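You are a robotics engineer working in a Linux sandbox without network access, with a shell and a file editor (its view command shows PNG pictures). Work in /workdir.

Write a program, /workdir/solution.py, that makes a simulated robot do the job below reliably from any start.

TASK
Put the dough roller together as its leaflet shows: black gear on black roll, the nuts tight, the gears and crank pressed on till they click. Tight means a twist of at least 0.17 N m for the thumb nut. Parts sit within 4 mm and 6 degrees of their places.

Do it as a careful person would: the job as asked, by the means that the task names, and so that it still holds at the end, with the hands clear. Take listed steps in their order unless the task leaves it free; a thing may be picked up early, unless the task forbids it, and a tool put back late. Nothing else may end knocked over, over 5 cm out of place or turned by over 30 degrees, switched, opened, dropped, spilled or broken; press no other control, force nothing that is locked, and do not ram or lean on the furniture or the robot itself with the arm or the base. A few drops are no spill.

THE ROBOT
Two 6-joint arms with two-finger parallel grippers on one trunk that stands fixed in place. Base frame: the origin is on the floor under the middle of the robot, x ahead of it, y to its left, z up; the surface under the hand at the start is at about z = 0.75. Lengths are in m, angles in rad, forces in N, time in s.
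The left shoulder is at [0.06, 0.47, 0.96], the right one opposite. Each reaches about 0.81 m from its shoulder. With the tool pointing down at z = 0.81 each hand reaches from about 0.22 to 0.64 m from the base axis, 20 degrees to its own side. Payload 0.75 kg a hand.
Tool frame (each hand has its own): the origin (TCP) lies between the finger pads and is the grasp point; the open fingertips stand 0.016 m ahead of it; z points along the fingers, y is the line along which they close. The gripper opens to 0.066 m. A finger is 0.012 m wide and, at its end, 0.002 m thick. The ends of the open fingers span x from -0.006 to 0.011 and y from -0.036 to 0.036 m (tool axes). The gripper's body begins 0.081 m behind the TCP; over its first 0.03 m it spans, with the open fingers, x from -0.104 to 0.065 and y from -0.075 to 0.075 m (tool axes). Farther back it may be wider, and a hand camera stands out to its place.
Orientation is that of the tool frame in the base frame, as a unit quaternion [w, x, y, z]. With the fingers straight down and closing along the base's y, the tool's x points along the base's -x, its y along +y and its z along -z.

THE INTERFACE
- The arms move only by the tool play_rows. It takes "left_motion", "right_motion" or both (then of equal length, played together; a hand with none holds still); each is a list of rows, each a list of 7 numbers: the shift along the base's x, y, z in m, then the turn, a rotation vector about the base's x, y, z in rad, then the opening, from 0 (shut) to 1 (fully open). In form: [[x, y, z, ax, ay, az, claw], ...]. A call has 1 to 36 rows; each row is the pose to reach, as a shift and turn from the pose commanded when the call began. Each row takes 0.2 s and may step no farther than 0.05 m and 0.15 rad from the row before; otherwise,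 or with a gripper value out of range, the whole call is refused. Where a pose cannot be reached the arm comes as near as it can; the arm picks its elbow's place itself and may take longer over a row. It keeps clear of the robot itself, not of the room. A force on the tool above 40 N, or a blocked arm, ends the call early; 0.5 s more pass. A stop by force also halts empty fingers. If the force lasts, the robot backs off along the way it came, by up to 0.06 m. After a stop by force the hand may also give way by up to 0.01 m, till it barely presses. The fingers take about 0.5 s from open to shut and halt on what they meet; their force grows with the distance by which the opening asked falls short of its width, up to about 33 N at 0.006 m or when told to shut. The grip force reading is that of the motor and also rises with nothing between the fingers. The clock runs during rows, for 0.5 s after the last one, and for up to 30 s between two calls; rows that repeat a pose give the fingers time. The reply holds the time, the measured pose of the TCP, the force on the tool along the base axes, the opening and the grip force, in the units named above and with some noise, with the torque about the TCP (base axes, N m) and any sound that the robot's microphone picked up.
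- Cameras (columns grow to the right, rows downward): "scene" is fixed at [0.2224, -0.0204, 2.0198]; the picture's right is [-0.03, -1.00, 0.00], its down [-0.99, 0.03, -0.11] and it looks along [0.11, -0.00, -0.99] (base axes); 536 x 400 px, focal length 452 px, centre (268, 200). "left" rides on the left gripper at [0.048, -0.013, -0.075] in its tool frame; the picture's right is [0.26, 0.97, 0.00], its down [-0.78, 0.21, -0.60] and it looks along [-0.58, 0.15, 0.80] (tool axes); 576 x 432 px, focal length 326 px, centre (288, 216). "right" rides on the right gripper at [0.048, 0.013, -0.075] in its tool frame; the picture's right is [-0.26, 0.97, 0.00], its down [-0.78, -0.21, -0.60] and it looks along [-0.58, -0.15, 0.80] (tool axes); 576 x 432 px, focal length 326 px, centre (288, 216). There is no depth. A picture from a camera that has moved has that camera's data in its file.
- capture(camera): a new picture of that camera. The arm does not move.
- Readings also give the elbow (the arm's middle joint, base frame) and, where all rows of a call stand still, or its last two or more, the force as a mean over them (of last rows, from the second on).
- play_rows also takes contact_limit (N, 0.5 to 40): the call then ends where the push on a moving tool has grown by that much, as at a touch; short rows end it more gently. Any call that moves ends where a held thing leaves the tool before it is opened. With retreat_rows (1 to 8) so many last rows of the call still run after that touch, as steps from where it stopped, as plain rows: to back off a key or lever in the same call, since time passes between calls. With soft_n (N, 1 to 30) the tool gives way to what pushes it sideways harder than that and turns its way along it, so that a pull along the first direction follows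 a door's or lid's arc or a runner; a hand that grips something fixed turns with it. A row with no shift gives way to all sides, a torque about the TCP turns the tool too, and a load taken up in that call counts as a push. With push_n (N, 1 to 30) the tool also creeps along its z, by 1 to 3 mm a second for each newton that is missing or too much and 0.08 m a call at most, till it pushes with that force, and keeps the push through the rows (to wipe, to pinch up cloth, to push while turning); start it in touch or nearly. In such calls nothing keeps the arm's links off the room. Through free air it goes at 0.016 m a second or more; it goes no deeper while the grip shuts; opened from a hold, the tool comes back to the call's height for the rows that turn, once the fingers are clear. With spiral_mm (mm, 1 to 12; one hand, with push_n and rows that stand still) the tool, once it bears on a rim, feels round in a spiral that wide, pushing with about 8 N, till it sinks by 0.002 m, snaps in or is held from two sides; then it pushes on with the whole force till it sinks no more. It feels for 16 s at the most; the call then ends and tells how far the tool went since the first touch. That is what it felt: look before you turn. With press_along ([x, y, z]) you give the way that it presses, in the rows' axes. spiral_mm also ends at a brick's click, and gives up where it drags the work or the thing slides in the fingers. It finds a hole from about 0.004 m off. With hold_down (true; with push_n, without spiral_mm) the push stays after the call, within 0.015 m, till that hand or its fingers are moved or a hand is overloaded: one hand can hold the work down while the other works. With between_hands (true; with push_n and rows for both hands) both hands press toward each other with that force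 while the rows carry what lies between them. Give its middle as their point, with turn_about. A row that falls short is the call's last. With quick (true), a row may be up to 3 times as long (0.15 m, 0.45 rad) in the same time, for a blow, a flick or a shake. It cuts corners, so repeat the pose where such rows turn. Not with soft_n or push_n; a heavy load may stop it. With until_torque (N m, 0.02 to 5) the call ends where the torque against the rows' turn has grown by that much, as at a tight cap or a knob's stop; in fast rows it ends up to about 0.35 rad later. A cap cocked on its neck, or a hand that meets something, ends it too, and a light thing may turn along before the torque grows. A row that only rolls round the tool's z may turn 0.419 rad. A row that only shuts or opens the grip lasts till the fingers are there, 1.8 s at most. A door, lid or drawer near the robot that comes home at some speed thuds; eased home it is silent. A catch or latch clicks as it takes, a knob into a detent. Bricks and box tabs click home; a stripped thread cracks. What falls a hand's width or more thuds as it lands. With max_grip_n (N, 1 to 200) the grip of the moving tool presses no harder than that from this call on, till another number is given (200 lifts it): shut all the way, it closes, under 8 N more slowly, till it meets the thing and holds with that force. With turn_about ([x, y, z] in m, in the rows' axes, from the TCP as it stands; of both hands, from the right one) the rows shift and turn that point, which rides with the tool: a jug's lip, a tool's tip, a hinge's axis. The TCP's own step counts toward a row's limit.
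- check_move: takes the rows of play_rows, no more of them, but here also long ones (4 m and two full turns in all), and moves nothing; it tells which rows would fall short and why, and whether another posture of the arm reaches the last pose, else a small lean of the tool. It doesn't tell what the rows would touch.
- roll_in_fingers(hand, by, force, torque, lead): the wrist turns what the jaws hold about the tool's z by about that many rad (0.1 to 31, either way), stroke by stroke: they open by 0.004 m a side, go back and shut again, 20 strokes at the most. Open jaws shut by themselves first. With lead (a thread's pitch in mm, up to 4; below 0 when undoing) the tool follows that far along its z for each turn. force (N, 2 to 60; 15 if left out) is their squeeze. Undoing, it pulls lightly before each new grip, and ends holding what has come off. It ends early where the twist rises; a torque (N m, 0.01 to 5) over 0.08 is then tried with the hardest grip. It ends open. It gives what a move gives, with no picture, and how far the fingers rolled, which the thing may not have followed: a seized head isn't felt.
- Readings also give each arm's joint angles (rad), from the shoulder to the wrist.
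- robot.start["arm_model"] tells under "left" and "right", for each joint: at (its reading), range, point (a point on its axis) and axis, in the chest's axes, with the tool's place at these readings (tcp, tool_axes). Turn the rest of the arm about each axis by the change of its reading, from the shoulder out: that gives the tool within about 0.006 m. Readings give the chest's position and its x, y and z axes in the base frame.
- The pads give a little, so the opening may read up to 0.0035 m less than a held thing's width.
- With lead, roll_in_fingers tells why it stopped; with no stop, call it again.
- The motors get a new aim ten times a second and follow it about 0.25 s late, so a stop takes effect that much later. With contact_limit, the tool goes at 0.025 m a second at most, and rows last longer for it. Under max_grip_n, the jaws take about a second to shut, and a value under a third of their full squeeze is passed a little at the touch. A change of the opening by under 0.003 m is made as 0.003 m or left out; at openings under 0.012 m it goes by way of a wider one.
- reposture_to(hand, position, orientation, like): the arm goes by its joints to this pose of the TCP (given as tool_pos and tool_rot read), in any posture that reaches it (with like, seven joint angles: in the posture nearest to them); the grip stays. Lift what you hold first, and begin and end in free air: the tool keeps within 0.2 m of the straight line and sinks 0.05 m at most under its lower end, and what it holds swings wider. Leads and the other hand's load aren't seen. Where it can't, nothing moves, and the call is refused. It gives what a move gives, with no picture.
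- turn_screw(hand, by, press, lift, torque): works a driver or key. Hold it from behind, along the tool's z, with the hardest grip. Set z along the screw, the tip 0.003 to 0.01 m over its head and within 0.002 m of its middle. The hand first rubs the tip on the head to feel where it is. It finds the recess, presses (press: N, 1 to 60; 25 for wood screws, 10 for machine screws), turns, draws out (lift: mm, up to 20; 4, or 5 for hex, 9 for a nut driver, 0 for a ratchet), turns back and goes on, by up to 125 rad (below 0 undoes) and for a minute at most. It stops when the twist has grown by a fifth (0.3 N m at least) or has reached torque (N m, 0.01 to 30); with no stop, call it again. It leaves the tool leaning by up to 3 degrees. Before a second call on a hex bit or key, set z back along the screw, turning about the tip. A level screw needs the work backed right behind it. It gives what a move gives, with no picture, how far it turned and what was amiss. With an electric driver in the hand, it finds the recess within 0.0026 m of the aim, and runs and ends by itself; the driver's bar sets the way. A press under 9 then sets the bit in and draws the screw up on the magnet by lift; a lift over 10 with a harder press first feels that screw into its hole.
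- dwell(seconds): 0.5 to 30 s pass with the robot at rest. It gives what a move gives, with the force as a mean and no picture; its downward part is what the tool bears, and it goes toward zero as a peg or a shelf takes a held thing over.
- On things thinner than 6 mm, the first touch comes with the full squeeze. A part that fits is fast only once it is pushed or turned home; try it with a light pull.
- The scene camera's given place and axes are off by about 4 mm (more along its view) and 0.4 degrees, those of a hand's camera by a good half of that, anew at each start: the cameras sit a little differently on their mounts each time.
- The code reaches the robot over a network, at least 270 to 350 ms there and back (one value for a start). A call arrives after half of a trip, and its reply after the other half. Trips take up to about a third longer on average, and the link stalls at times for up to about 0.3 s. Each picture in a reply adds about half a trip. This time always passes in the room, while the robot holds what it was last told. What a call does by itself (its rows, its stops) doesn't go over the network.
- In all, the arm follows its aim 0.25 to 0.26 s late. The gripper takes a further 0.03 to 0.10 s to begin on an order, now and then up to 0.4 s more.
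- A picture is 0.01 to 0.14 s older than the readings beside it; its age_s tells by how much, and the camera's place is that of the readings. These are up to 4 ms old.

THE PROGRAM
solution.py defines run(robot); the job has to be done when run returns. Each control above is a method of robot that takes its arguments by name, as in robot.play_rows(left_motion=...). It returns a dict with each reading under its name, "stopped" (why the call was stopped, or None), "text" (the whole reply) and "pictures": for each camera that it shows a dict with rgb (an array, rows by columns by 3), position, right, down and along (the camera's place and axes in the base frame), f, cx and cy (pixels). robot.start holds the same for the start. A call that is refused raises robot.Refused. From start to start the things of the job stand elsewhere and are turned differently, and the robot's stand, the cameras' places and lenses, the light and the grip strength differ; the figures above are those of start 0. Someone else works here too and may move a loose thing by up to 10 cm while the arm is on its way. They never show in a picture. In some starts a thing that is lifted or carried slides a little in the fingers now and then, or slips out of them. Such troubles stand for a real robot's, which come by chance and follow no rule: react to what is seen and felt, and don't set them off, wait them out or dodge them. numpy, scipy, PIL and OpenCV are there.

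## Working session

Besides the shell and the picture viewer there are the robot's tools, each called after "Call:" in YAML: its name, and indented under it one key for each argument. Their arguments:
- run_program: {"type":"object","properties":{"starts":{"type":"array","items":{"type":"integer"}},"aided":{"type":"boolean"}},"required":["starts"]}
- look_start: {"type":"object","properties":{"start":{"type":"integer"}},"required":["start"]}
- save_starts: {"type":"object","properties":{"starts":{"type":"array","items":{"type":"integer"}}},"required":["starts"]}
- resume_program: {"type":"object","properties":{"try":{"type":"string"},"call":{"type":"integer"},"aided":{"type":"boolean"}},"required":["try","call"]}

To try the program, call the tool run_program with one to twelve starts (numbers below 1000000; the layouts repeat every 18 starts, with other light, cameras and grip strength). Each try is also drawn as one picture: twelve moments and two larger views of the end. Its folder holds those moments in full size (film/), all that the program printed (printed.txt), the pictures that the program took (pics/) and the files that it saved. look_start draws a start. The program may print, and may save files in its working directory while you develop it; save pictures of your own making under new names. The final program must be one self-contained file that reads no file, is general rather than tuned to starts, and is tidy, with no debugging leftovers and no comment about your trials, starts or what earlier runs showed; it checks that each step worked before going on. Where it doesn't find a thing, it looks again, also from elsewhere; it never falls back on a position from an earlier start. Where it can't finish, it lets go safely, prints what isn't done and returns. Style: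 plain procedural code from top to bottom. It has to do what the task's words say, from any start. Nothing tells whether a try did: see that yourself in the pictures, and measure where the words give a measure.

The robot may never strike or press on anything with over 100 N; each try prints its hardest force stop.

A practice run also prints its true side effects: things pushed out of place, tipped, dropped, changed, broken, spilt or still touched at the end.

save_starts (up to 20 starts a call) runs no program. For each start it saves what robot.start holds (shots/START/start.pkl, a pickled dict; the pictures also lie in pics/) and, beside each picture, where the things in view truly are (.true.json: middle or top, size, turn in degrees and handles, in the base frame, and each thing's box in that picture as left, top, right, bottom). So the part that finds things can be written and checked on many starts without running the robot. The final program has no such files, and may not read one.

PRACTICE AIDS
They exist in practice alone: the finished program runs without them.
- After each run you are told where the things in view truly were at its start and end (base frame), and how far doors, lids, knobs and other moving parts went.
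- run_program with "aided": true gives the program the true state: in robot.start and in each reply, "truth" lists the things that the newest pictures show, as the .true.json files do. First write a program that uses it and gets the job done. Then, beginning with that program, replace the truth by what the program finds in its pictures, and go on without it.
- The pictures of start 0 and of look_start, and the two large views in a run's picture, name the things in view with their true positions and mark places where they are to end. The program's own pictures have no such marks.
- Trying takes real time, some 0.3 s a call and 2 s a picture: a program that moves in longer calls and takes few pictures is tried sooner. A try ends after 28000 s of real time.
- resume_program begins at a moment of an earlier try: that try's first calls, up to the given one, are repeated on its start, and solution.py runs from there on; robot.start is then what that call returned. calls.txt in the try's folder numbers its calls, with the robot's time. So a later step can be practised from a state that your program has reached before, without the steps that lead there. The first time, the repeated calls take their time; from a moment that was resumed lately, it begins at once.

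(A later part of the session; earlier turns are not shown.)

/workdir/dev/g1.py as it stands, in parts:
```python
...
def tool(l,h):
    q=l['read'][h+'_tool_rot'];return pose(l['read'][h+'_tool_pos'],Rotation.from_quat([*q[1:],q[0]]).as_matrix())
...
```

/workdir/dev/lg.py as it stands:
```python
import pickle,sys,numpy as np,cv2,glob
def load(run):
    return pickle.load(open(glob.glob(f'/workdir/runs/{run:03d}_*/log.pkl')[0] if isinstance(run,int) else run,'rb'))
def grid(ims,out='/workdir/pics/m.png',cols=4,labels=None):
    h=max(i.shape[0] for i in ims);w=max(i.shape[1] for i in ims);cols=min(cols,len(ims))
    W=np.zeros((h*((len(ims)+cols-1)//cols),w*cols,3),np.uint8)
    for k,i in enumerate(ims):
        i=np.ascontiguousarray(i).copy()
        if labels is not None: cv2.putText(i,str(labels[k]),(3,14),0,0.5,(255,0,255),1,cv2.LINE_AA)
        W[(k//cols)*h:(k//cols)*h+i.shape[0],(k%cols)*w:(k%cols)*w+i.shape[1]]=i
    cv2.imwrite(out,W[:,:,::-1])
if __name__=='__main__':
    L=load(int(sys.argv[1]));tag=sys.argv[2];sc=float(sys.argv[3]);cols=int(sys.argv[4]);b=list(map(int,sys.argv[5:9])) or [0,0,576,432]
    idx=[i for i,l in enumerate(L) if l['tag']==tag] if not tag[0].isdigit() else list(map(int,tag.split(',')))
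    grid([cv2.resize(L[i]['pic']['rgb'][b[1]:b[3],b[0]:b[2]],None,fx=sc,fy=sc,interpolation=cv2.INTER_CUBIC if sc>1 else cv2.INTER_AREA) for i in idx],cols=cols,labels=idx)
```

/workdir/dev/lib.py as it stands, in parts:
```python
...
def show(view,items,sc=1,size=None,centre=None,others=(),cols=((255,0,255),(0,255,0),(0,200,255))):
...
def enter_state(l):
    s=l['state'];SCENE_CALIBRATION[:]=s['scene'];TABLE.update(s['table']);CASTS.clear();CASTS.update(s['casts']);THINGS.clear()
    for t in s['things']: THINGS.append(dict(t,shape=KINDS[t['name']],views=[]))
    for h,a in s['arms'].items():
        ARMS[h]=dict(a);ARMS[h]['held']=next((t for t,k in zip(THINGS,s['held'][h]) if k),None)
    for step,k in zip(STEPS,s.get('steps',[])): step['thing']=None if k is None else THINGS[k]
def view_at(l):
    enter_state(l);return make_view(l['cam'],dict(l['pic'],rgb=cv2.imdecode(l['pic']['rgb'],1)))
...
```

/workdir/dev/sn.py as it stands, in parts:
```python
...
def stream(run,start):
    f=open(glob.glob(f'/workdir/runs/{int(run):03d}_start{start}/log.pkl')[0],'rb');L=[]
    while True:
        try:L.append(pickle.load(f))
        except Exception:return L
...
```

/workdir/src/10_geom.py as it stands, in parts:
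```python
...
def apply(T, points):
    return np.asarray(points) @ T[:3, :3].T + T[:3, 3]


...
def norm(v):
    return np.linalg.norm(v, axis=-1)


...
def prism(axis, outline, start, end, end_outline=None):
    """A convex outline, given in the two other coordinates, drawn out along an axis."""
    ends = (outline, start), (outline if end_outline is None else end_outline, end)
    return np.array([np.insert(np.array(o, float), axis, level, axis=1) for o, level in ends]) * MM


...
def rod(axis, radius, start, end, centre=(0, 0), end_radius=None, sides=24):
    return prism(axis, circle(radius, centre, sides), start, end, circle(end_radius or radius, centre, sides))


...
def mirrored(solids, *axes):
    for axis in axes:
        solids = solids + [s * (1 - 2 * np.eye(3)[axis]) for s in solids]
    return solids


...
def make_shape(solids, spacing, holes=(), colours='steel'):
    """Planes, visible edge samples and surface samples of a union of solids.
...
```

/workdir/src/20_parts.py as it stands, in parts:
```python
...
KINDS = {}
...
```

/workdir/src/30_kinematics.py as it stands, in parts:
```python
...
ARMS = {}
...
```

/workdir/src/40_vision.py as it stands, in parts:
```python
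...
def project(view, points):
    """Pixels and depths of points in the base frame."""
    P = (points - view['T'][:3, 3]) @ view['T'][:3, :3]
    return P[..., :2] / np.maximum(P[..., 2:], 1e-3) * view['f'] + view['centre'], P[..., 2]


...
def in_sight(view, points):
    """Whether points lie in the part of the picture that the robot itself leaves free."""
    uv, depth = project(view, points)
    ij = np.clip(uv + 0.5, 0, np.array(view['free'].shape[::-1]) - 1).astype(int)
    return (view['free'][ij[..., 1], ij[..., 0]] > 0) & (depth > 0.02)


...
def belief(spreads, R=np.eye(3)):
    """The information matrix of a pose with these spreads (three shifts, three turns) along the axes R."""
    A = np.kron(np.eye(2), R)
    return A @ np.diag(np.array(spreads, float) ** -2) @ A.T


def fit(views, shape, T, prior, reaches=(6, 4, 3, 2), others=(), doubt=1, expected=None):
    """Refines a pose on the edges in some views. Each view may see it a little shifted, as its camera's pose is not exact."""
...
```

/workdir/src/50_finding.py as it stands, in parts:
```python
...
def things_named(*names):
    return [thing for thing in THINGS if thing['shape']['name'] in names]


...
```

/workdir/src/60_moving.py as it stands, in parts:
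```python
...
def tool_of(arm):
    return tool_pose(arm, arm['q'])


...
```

View /workdir/pics/m.png

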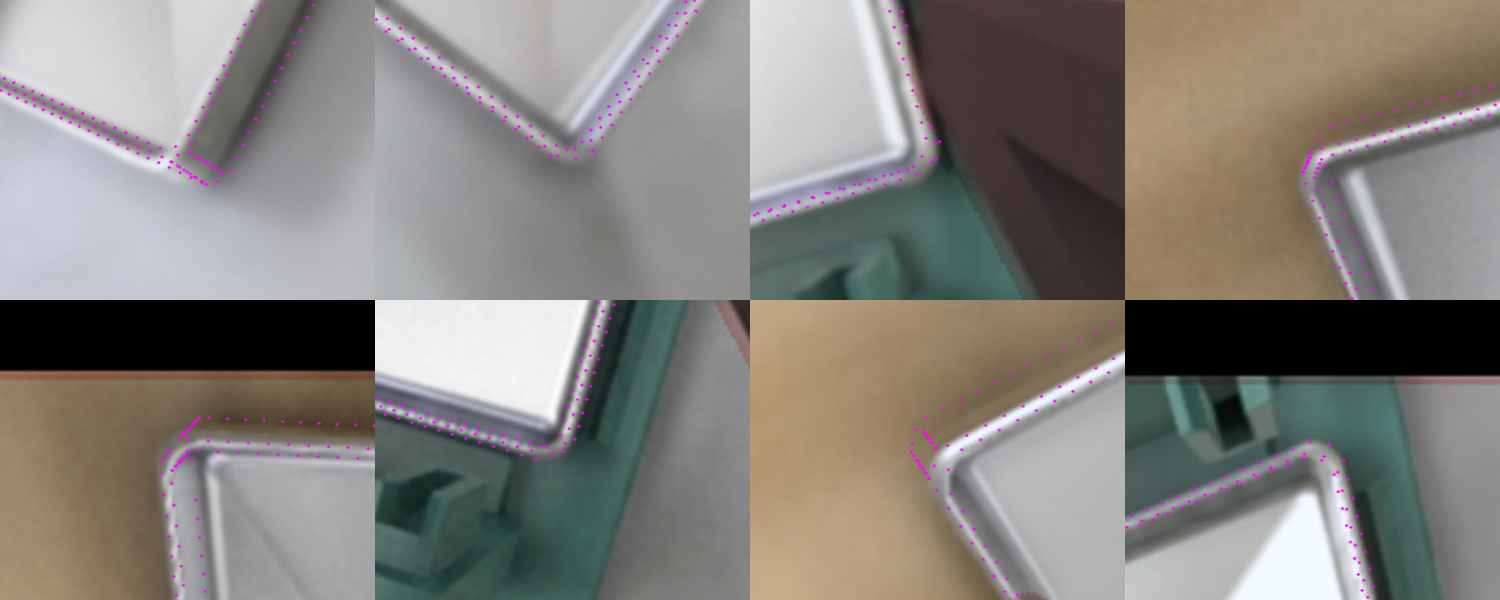

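```bash
cd /workdir; grep -i "flour\|clamp" truth.txt | head -4; cat > dev/u4.py <<'E'
from lib import *
S=[]
for r,s,groups in ((14,9,((124,126,128),(151,153,155))),(14,6,((131,133),)),(14,7,((106,108),))):
  L=[l for l in stream(r,s) if 'pic' in l]
  for g in groups:
    V=[view_at(l) for l in L if l['call'] in g];l=[l for l in L if l['call']>g[-1]][0];enter_state(l);t=things_named('tray')[0];S.append((V,t['T']))
def model(p):
    a,b,h,w,t,d,e,f,c=p
    def ring(i): x,y,k=a-i,b-i,max(c-0.58*i,0.6);return np.array([(x,k-y),(x,y-k),(x-k,y),(k-x,y),(-x,y-k),(-x,k-y),(k-x,-y),(x-k,-y)])
    def band(o0,i0,z0,o1,i1,z1): return [prism(2,[ring(o0)[k-1],ring(o0)[k],ring(i0)[k],ring(i0)[k-1]],z0,z1,[ring(o1)[k-1],ring(o1)[k],ring(i1)[k],ring(i1)[k-1]]) for k in range(8)]
    return make_shape([prism(2,ring(d),0,f)]+band(d,e,f,0.0,w,h),4)
def score(p,sh=None):
    sh=sh or model(p);tot=[]
    for V,T in S:
        f=fit(V,sh,T,belief([.004,.004,.0007,.004,.004,.1]),(6,4,3,2),(),0.7);tot.append(f['edges']@f['counts']/f['counts'].sum())
    return np.mean(tot)
print(score(0,KINDS['tray']))
p=np.array([47.3,62.3,17.5,2.6,2,3,4.5,1.4,3]);best=score(p)
for it,st in enumerate((1,1,.5,.3)):
    for k in (6,5,3,0,1,2,7,8):
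        for sg in (1,-1):
            for _ in range(3):
                q=p.copy();q[k]+=sg*st
                if q[6]<q[5]+.3 or q[7]<.3 or q[3]<.5: break
                s=score(q)
                if s>best: best,p=s,q
                else: break
    print(p,best)
sh=model(p);ims=[]
for V,T in S:
    f=fit(V,sh,T,belief([.004,.004,.0007,.004,.004,.1]),(6,4,3,2),(),0.7)
    for v,T in list(zip(V,f['seen']))[:2]: ims.append(show(v,[(sh,T)],1.1,(350,320)))
grid(ims,cols=4)
E
cd dev; time python3 u4.py
```

```text
   clamp bar [0.325, -0.482, 0.768] [0.016, 0.11, 0.02] 82.0 0 [0.758, 0.778] {}
   clamp bar [0.375, -0.35, 0.768] [0.016, 0.11, 0.02] -90.0 0 [0.758, 0.778] {}
   flour catcher [0.514, -0.195, 0.767] [0.094, 0.124, 0.018] 61.0 0 [0.758, 0.776] {}
   clamp bar [0.475, -0.35, 0.768] [0.016, 0.11, 0.02] -90.0 0 [0.758, 0.778] {}
0.6100620518129489
[47.3 62.3 14.5  0.6  2.   4.   4.5  0.4  3. ] 0.6909924504003931
[47.3 62.3 14.5  0.6  2.   4.   4.5  0.4  3. ] 0.6909924504003931
[46.8 62.3 14.   0.6  2.   4.   4.5  0.4  3.5] 0.6999096443143757
[47.1 62.3 14.3  0.6  2.   3.7  4.5  0.4  3.2] 0.7078736530256284
real	0m10.729s
user	0m11.227s
sys	0m0.203s
```

View /workdir/pics/m.png

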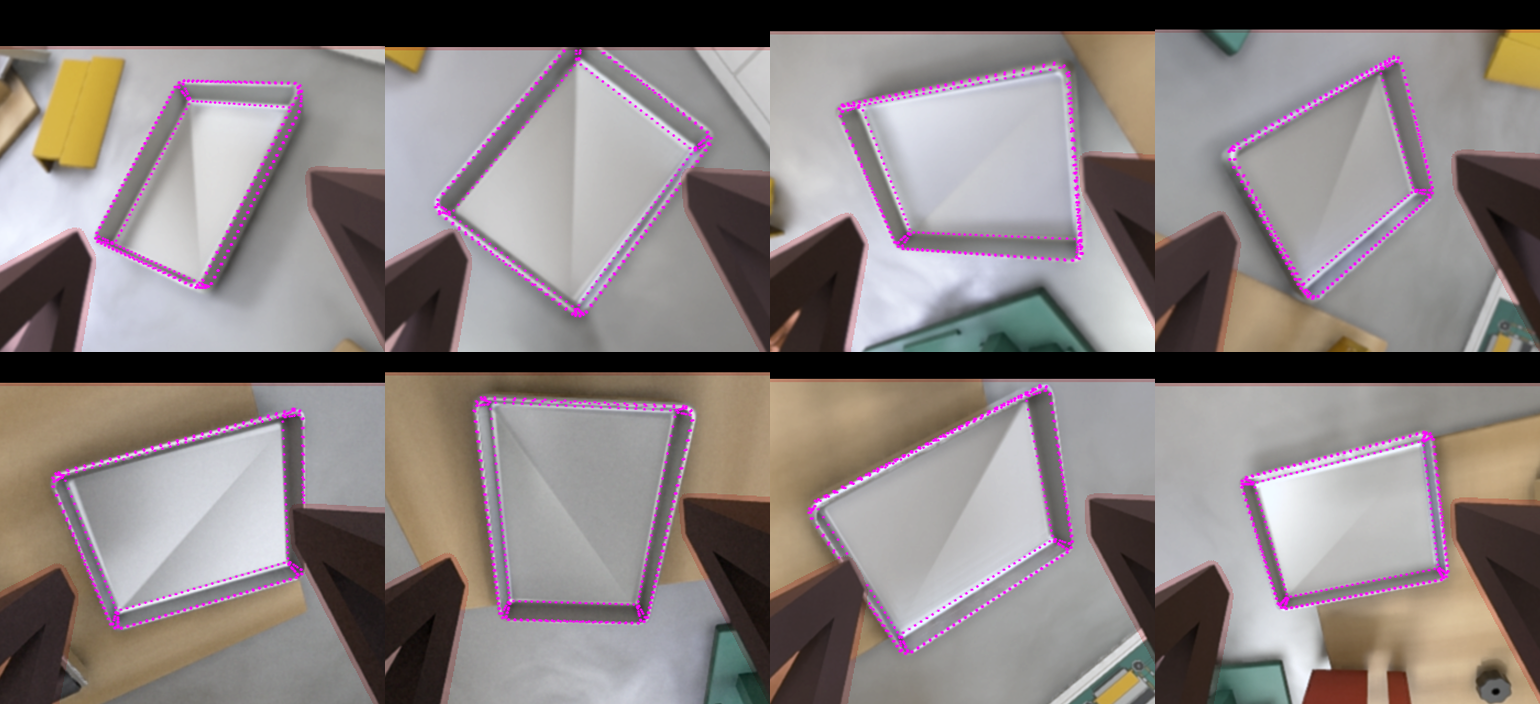

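```bash
cd /workdir; python3 - <<'E'
s=open('dev/u4.py').read()
a=s.index('def model');b=s.index('def score')
s=s[:a]+'''def model(p):
    a,b,h,r,t,d,e,f,c=p
    def ring(i): x,y=a-i,b-i;return np.array([(x,-y),(x,y),(-x,y),(-x,-y)])
    def band(o0,i0,z0,o1,i1,z1): return [prism(2,[ring(o0)[k-1],ring(o0)[k],ring(i0)[k],ring(i0)[k-1]],z0,z1,[ring(o1)[k-1],ring(o1)[k],ring(i1)[k],ring(i1)[k-1]]) for k in range(4)]
    return make_shape([prism(2,ring(d),0,f)]+band(d,e,f,t-.4,t+.4,h-r)+mirrored([rod(0,r,c-a,a-c,(b-r,h-r),sides=12)],1)+mirrored([rod(1,r,c-b,b-c,(a-r,h-r),sides=12)],0),4)
'''+s[b:]
s=s.replace('.004,.004,.0007','.004,.004,.0025').replace('p=np.array([47.3,62.3,17.5,2.6,2,3,4.5,1.4,3])','p=np.array([47.3,62.3,18,1.4,1.4,4,4.8,1.0,2])').replace('(1,1,.5,.3)','(.6,.5,.3,.2)').replace('(6,5,3,0,1,2,7,8)','(6,5,3,0,1,2,7,4)').replace("1.1,(350,320)))","2.5,(150,130),project(v,apply(T,sh['corners'][::5]))[0][np.argmin(norm(apply(T,sh['corners'][::5])-v['T'][:3,3])+9*~in_sight(v,apply(T,sh['corners'][::5])))]))")
s+="\nprint([fit(V,sh,T,belief([.004,.004,.0025,.004,.004,.1]),(6,4,3,2),(),0.7)['T'][2,3]*1000 for V,T in S])"
open('dev/u4.py','w').write(s)
E
cd dev; time python3 u4.py
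```

```text
0.6100999355775321
[47.3 62.9 17.4  0.8  1.4  4.   4.8  1.   2. ] 0.68155999933559
[47.3 62.9 17.9  0.8  0.9  4.   4.3  1.   2. ] 0.6988105250731849
[47.3 62.9 17.9  0.8  1.2  4.   4.3  1.   2. ] 0.701454403252959
[47.7 62.9 17.5  0.8  1.2  4.   4.3  1.   2. ] 0.7282631196720913
[np.float64(748.0375568440545), np.float64(748.8505277680655), np.float64(753.1879830598925), np.float64(753.4645849551268)]
real	0m14.195s
user	0m14.638s
sys	0m0.197s
```

View /workdir/pics/m.png

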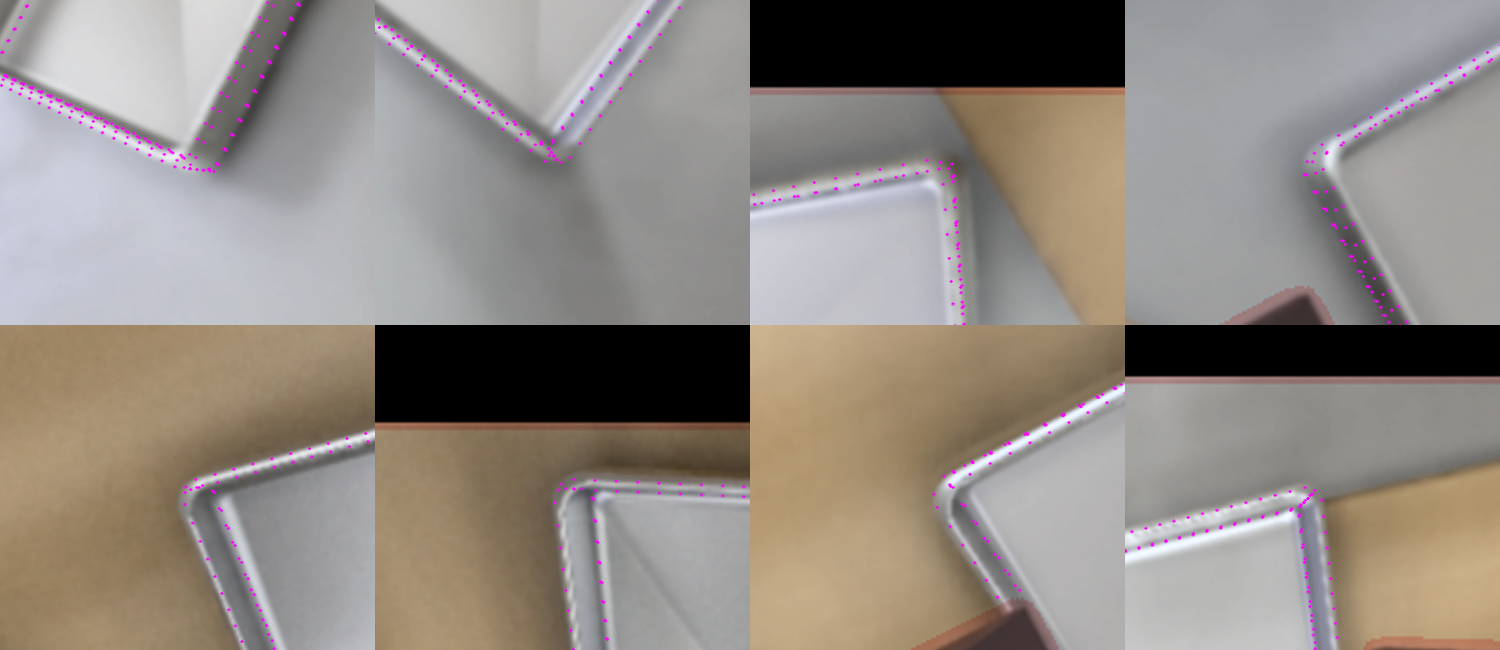

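```bash
cd /workdir; cat > dev/u5.py <<'E'
from lib import *
for r,s in ((14,9),(14,6),(14,7)):
  for l in [l for l in stream(r,s) if 'pic' in l]:
    enter_state(l);a=ARMS['right']
    if a['held'] and a['held']['name']=='tray':
        t=[t for t in l['truth'] or [] if 'flour' in t['name']];tool=tool_of(a);T=tool@a['held']['in hand']
        print(s,l['call'],'tool z',tool[:3,2]*57,'est up',T[:3,2]*57,'y',tool[:3,1],t and (t[0]['tilt'],(apply(T,KINDS['tray']['middle'])-t[0]['centre'])*1000,np.array(t[0]['centre'])*1000-tool[:3,3]*1000))
E
cd dev; python3 u5.py
```

```text
9 142 tool z [ 39.37  10.78 -39.78] est up [-0.29  0.18 57.  ] y [-0.27  0.96 -0.  ] (4, array([ 3.5 , -2.8 ,  4.09]), array([-12.9 ,  48.18, -18.83]))
9 144 tool z [ 18.59  38.47 -37.73] est up [ 0.21  0.4  57.  ] y [-0.86  0.5   0.09] (2, array([0.17, 0.17, 3.35]), array([-38.79,  27.8 , -14.38]))
9 167 tool z [ -1.12  -0.71 -56.98] est up [ 1.09  0.73 56.98] y [ 0.49  0.87 -0.02] (6, array([ 2.27, -1.33,  3.86]), array([ 15.17,  61.43, -20.62]))
9 169 tool z [ -2.14  11.86 -55.71] est up [ 0.28  0.2  57.  ] y [ 1.   -0.03 -0.05] (12, array([ 4.41, -3.9 ,  3.16]), array([ 56.3 ,  19.24, -18.51]))
9 175 tool z [ -1.98  11.66 -55.76] est up [-0.26 -0.17 57.  ] y [ 1.   -0.04 -0.04] (12, array([ 3.23, -3.37,  4.16]), array([ 57.33,  18.59, -18.49]))
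6 143 tool z [ -0.98  -1.85 -56.96] est up [ 1.2   1.81 56.96] y [ 0.19  0.98 -0.04] (7, array([-4.08,  1.38,  6.83]), array([  1.04,  61.08, -24.12]))
6 145 tool z [ -3.76   5.46 -56.61] est up [-0.19 -0.17 57.  ] y [ 1.   -0.   -0.07] (10, array([-0.36, -1.03,  8.43]), array([ 61.13,  16.06, -23.04]))
6 151 tool z [ -9.01  -0.18 -56.28] est up [-0.1  -0.26 57.  ] y [ 0.99 -0.01 -0.16] (14, array([ 2.01,  1.09, 15.08]), array([ 58.39,  13.93, -30.19]))
7 120 tool z [  0.25  -3.95 -56.86] est up [-0.09  3.95 56.86] y [-0.04  1.   -0.07] (8, array([3.45, 5.78, 9.31]), array([-19.92,  53.64, -29.35]))
7 122 tool z [  4.48  -9.56 -56.01] est up [ 0.1  -0.09 57.  ] y [ 1.   -0.03  0.09] (9, array([4.29, 4.67, 5.69]), array([ 57.94,   4.93, -21.74]))
7 130 tool z [  4.94  -9.88 -55.92] est up [ 0.7   0.38 56.99] y [ 1.   -0.02  0.09] (9, array([2.9 , 3.86, 5.55]), array([ 59.06,   5.58, -21.58]))
7 136 tool z [  6.16  -9.51 -55.86] est up [-0.22 -0.6  57.  ] y [ 0.99 -0.03  0.11] (9, array([3.13, 3.5 , 5.38]), array([ 59.12,   5.56, -19.85]))
```

```bash
cd /workdir && wc -l src/*.py dev/*.py && cat build.sh
```

```text
   181 src/10_geom.py
    94 src/20_parts.py
   119 src/30_kinematics.py
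   331 src/40_vision.py
    79 src/45_calibration.py
   223 src/50_finding.py
   132 src/55_clearance.py
   182 src/60_moving.py
   172 src/65_survey.py
    81 src/70_grasps.py
   162 src/72_planning.py
   132 src/75_handling.py
    92 src/80_fitting.py
   127 src/85_frame.py
   112 dev/base0.py
    20 dev/c1.py
    53 dev/e1.py
    18 dev/f1.py
    11 dev/f2.py
    33 dev/f3.py
    10 dev/f4.py
    29 dev/f5.py
     8 dev/g1.py
    10 dev/g2.py
    11 dev/g3.py
    24 dev/g4.py
    25 dev/g5.py
    89 dev/hooks.py
    19 dev/j1.py
    13 dev/j2.py
     7 dev/j3.py
    13 dev/j4.py
    27 dev/j5.py
    25 dev/j6.py
    19 dev/j7.py
     8 dev/j8.py
    25 dev/k0.py
    21 dev/k1.py
    42 dev/k2.py
    33 dev/kin.py
    16 dev/leaf.py
    15 dev/lg.py
    55 dev/lib.py
   145 dev/mfit.py
    61 dev/mock.py
    17 dev/mont.py
    31 dev/p0.py
    14 dev/p1.py
    15 dev/p2.py
    21 dev/p3.py
     9 dev/p4.py
    16 dev/p5.py
    29 dev/p6.py
    26 dev/p7.py
    29 dev/p8.py
    14 dev/plot.py
    10 dev/s1.py
    23 dev/sn.py
    37 dev/sv.py
    13 dev/t1.py
    20 dev/t2.py
     6 dev/t3.py
    15 dev/t4.py
    26 dev/t5.py
    24 dev/t6.py
    34 dev/t7.py
    35 dev/t8.py
    22 dev/t9.py
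    18 dev/u1.py
     7 dev/u2.py
    10 dev/u3.py
    34 dev/u4.py
     7 dev/u5.py
    20 dev/x1.py
    22 dev/x2.py
    16 dev/x3.py
    37 dev/x4.py
    35 dev/x5.py
  3796 total
#!/bin/bash
# ./build.sh [dev script]  -> solution.py
cd /workdir; if [ -n "$1" ]; then cat src/*.py dev/hooks.py "$@" > solution.py; else cat src/*.py | grep -v '#dev$' > solution.py; fi; python3 -m py_compile solution.py && wc -l solution.py
```

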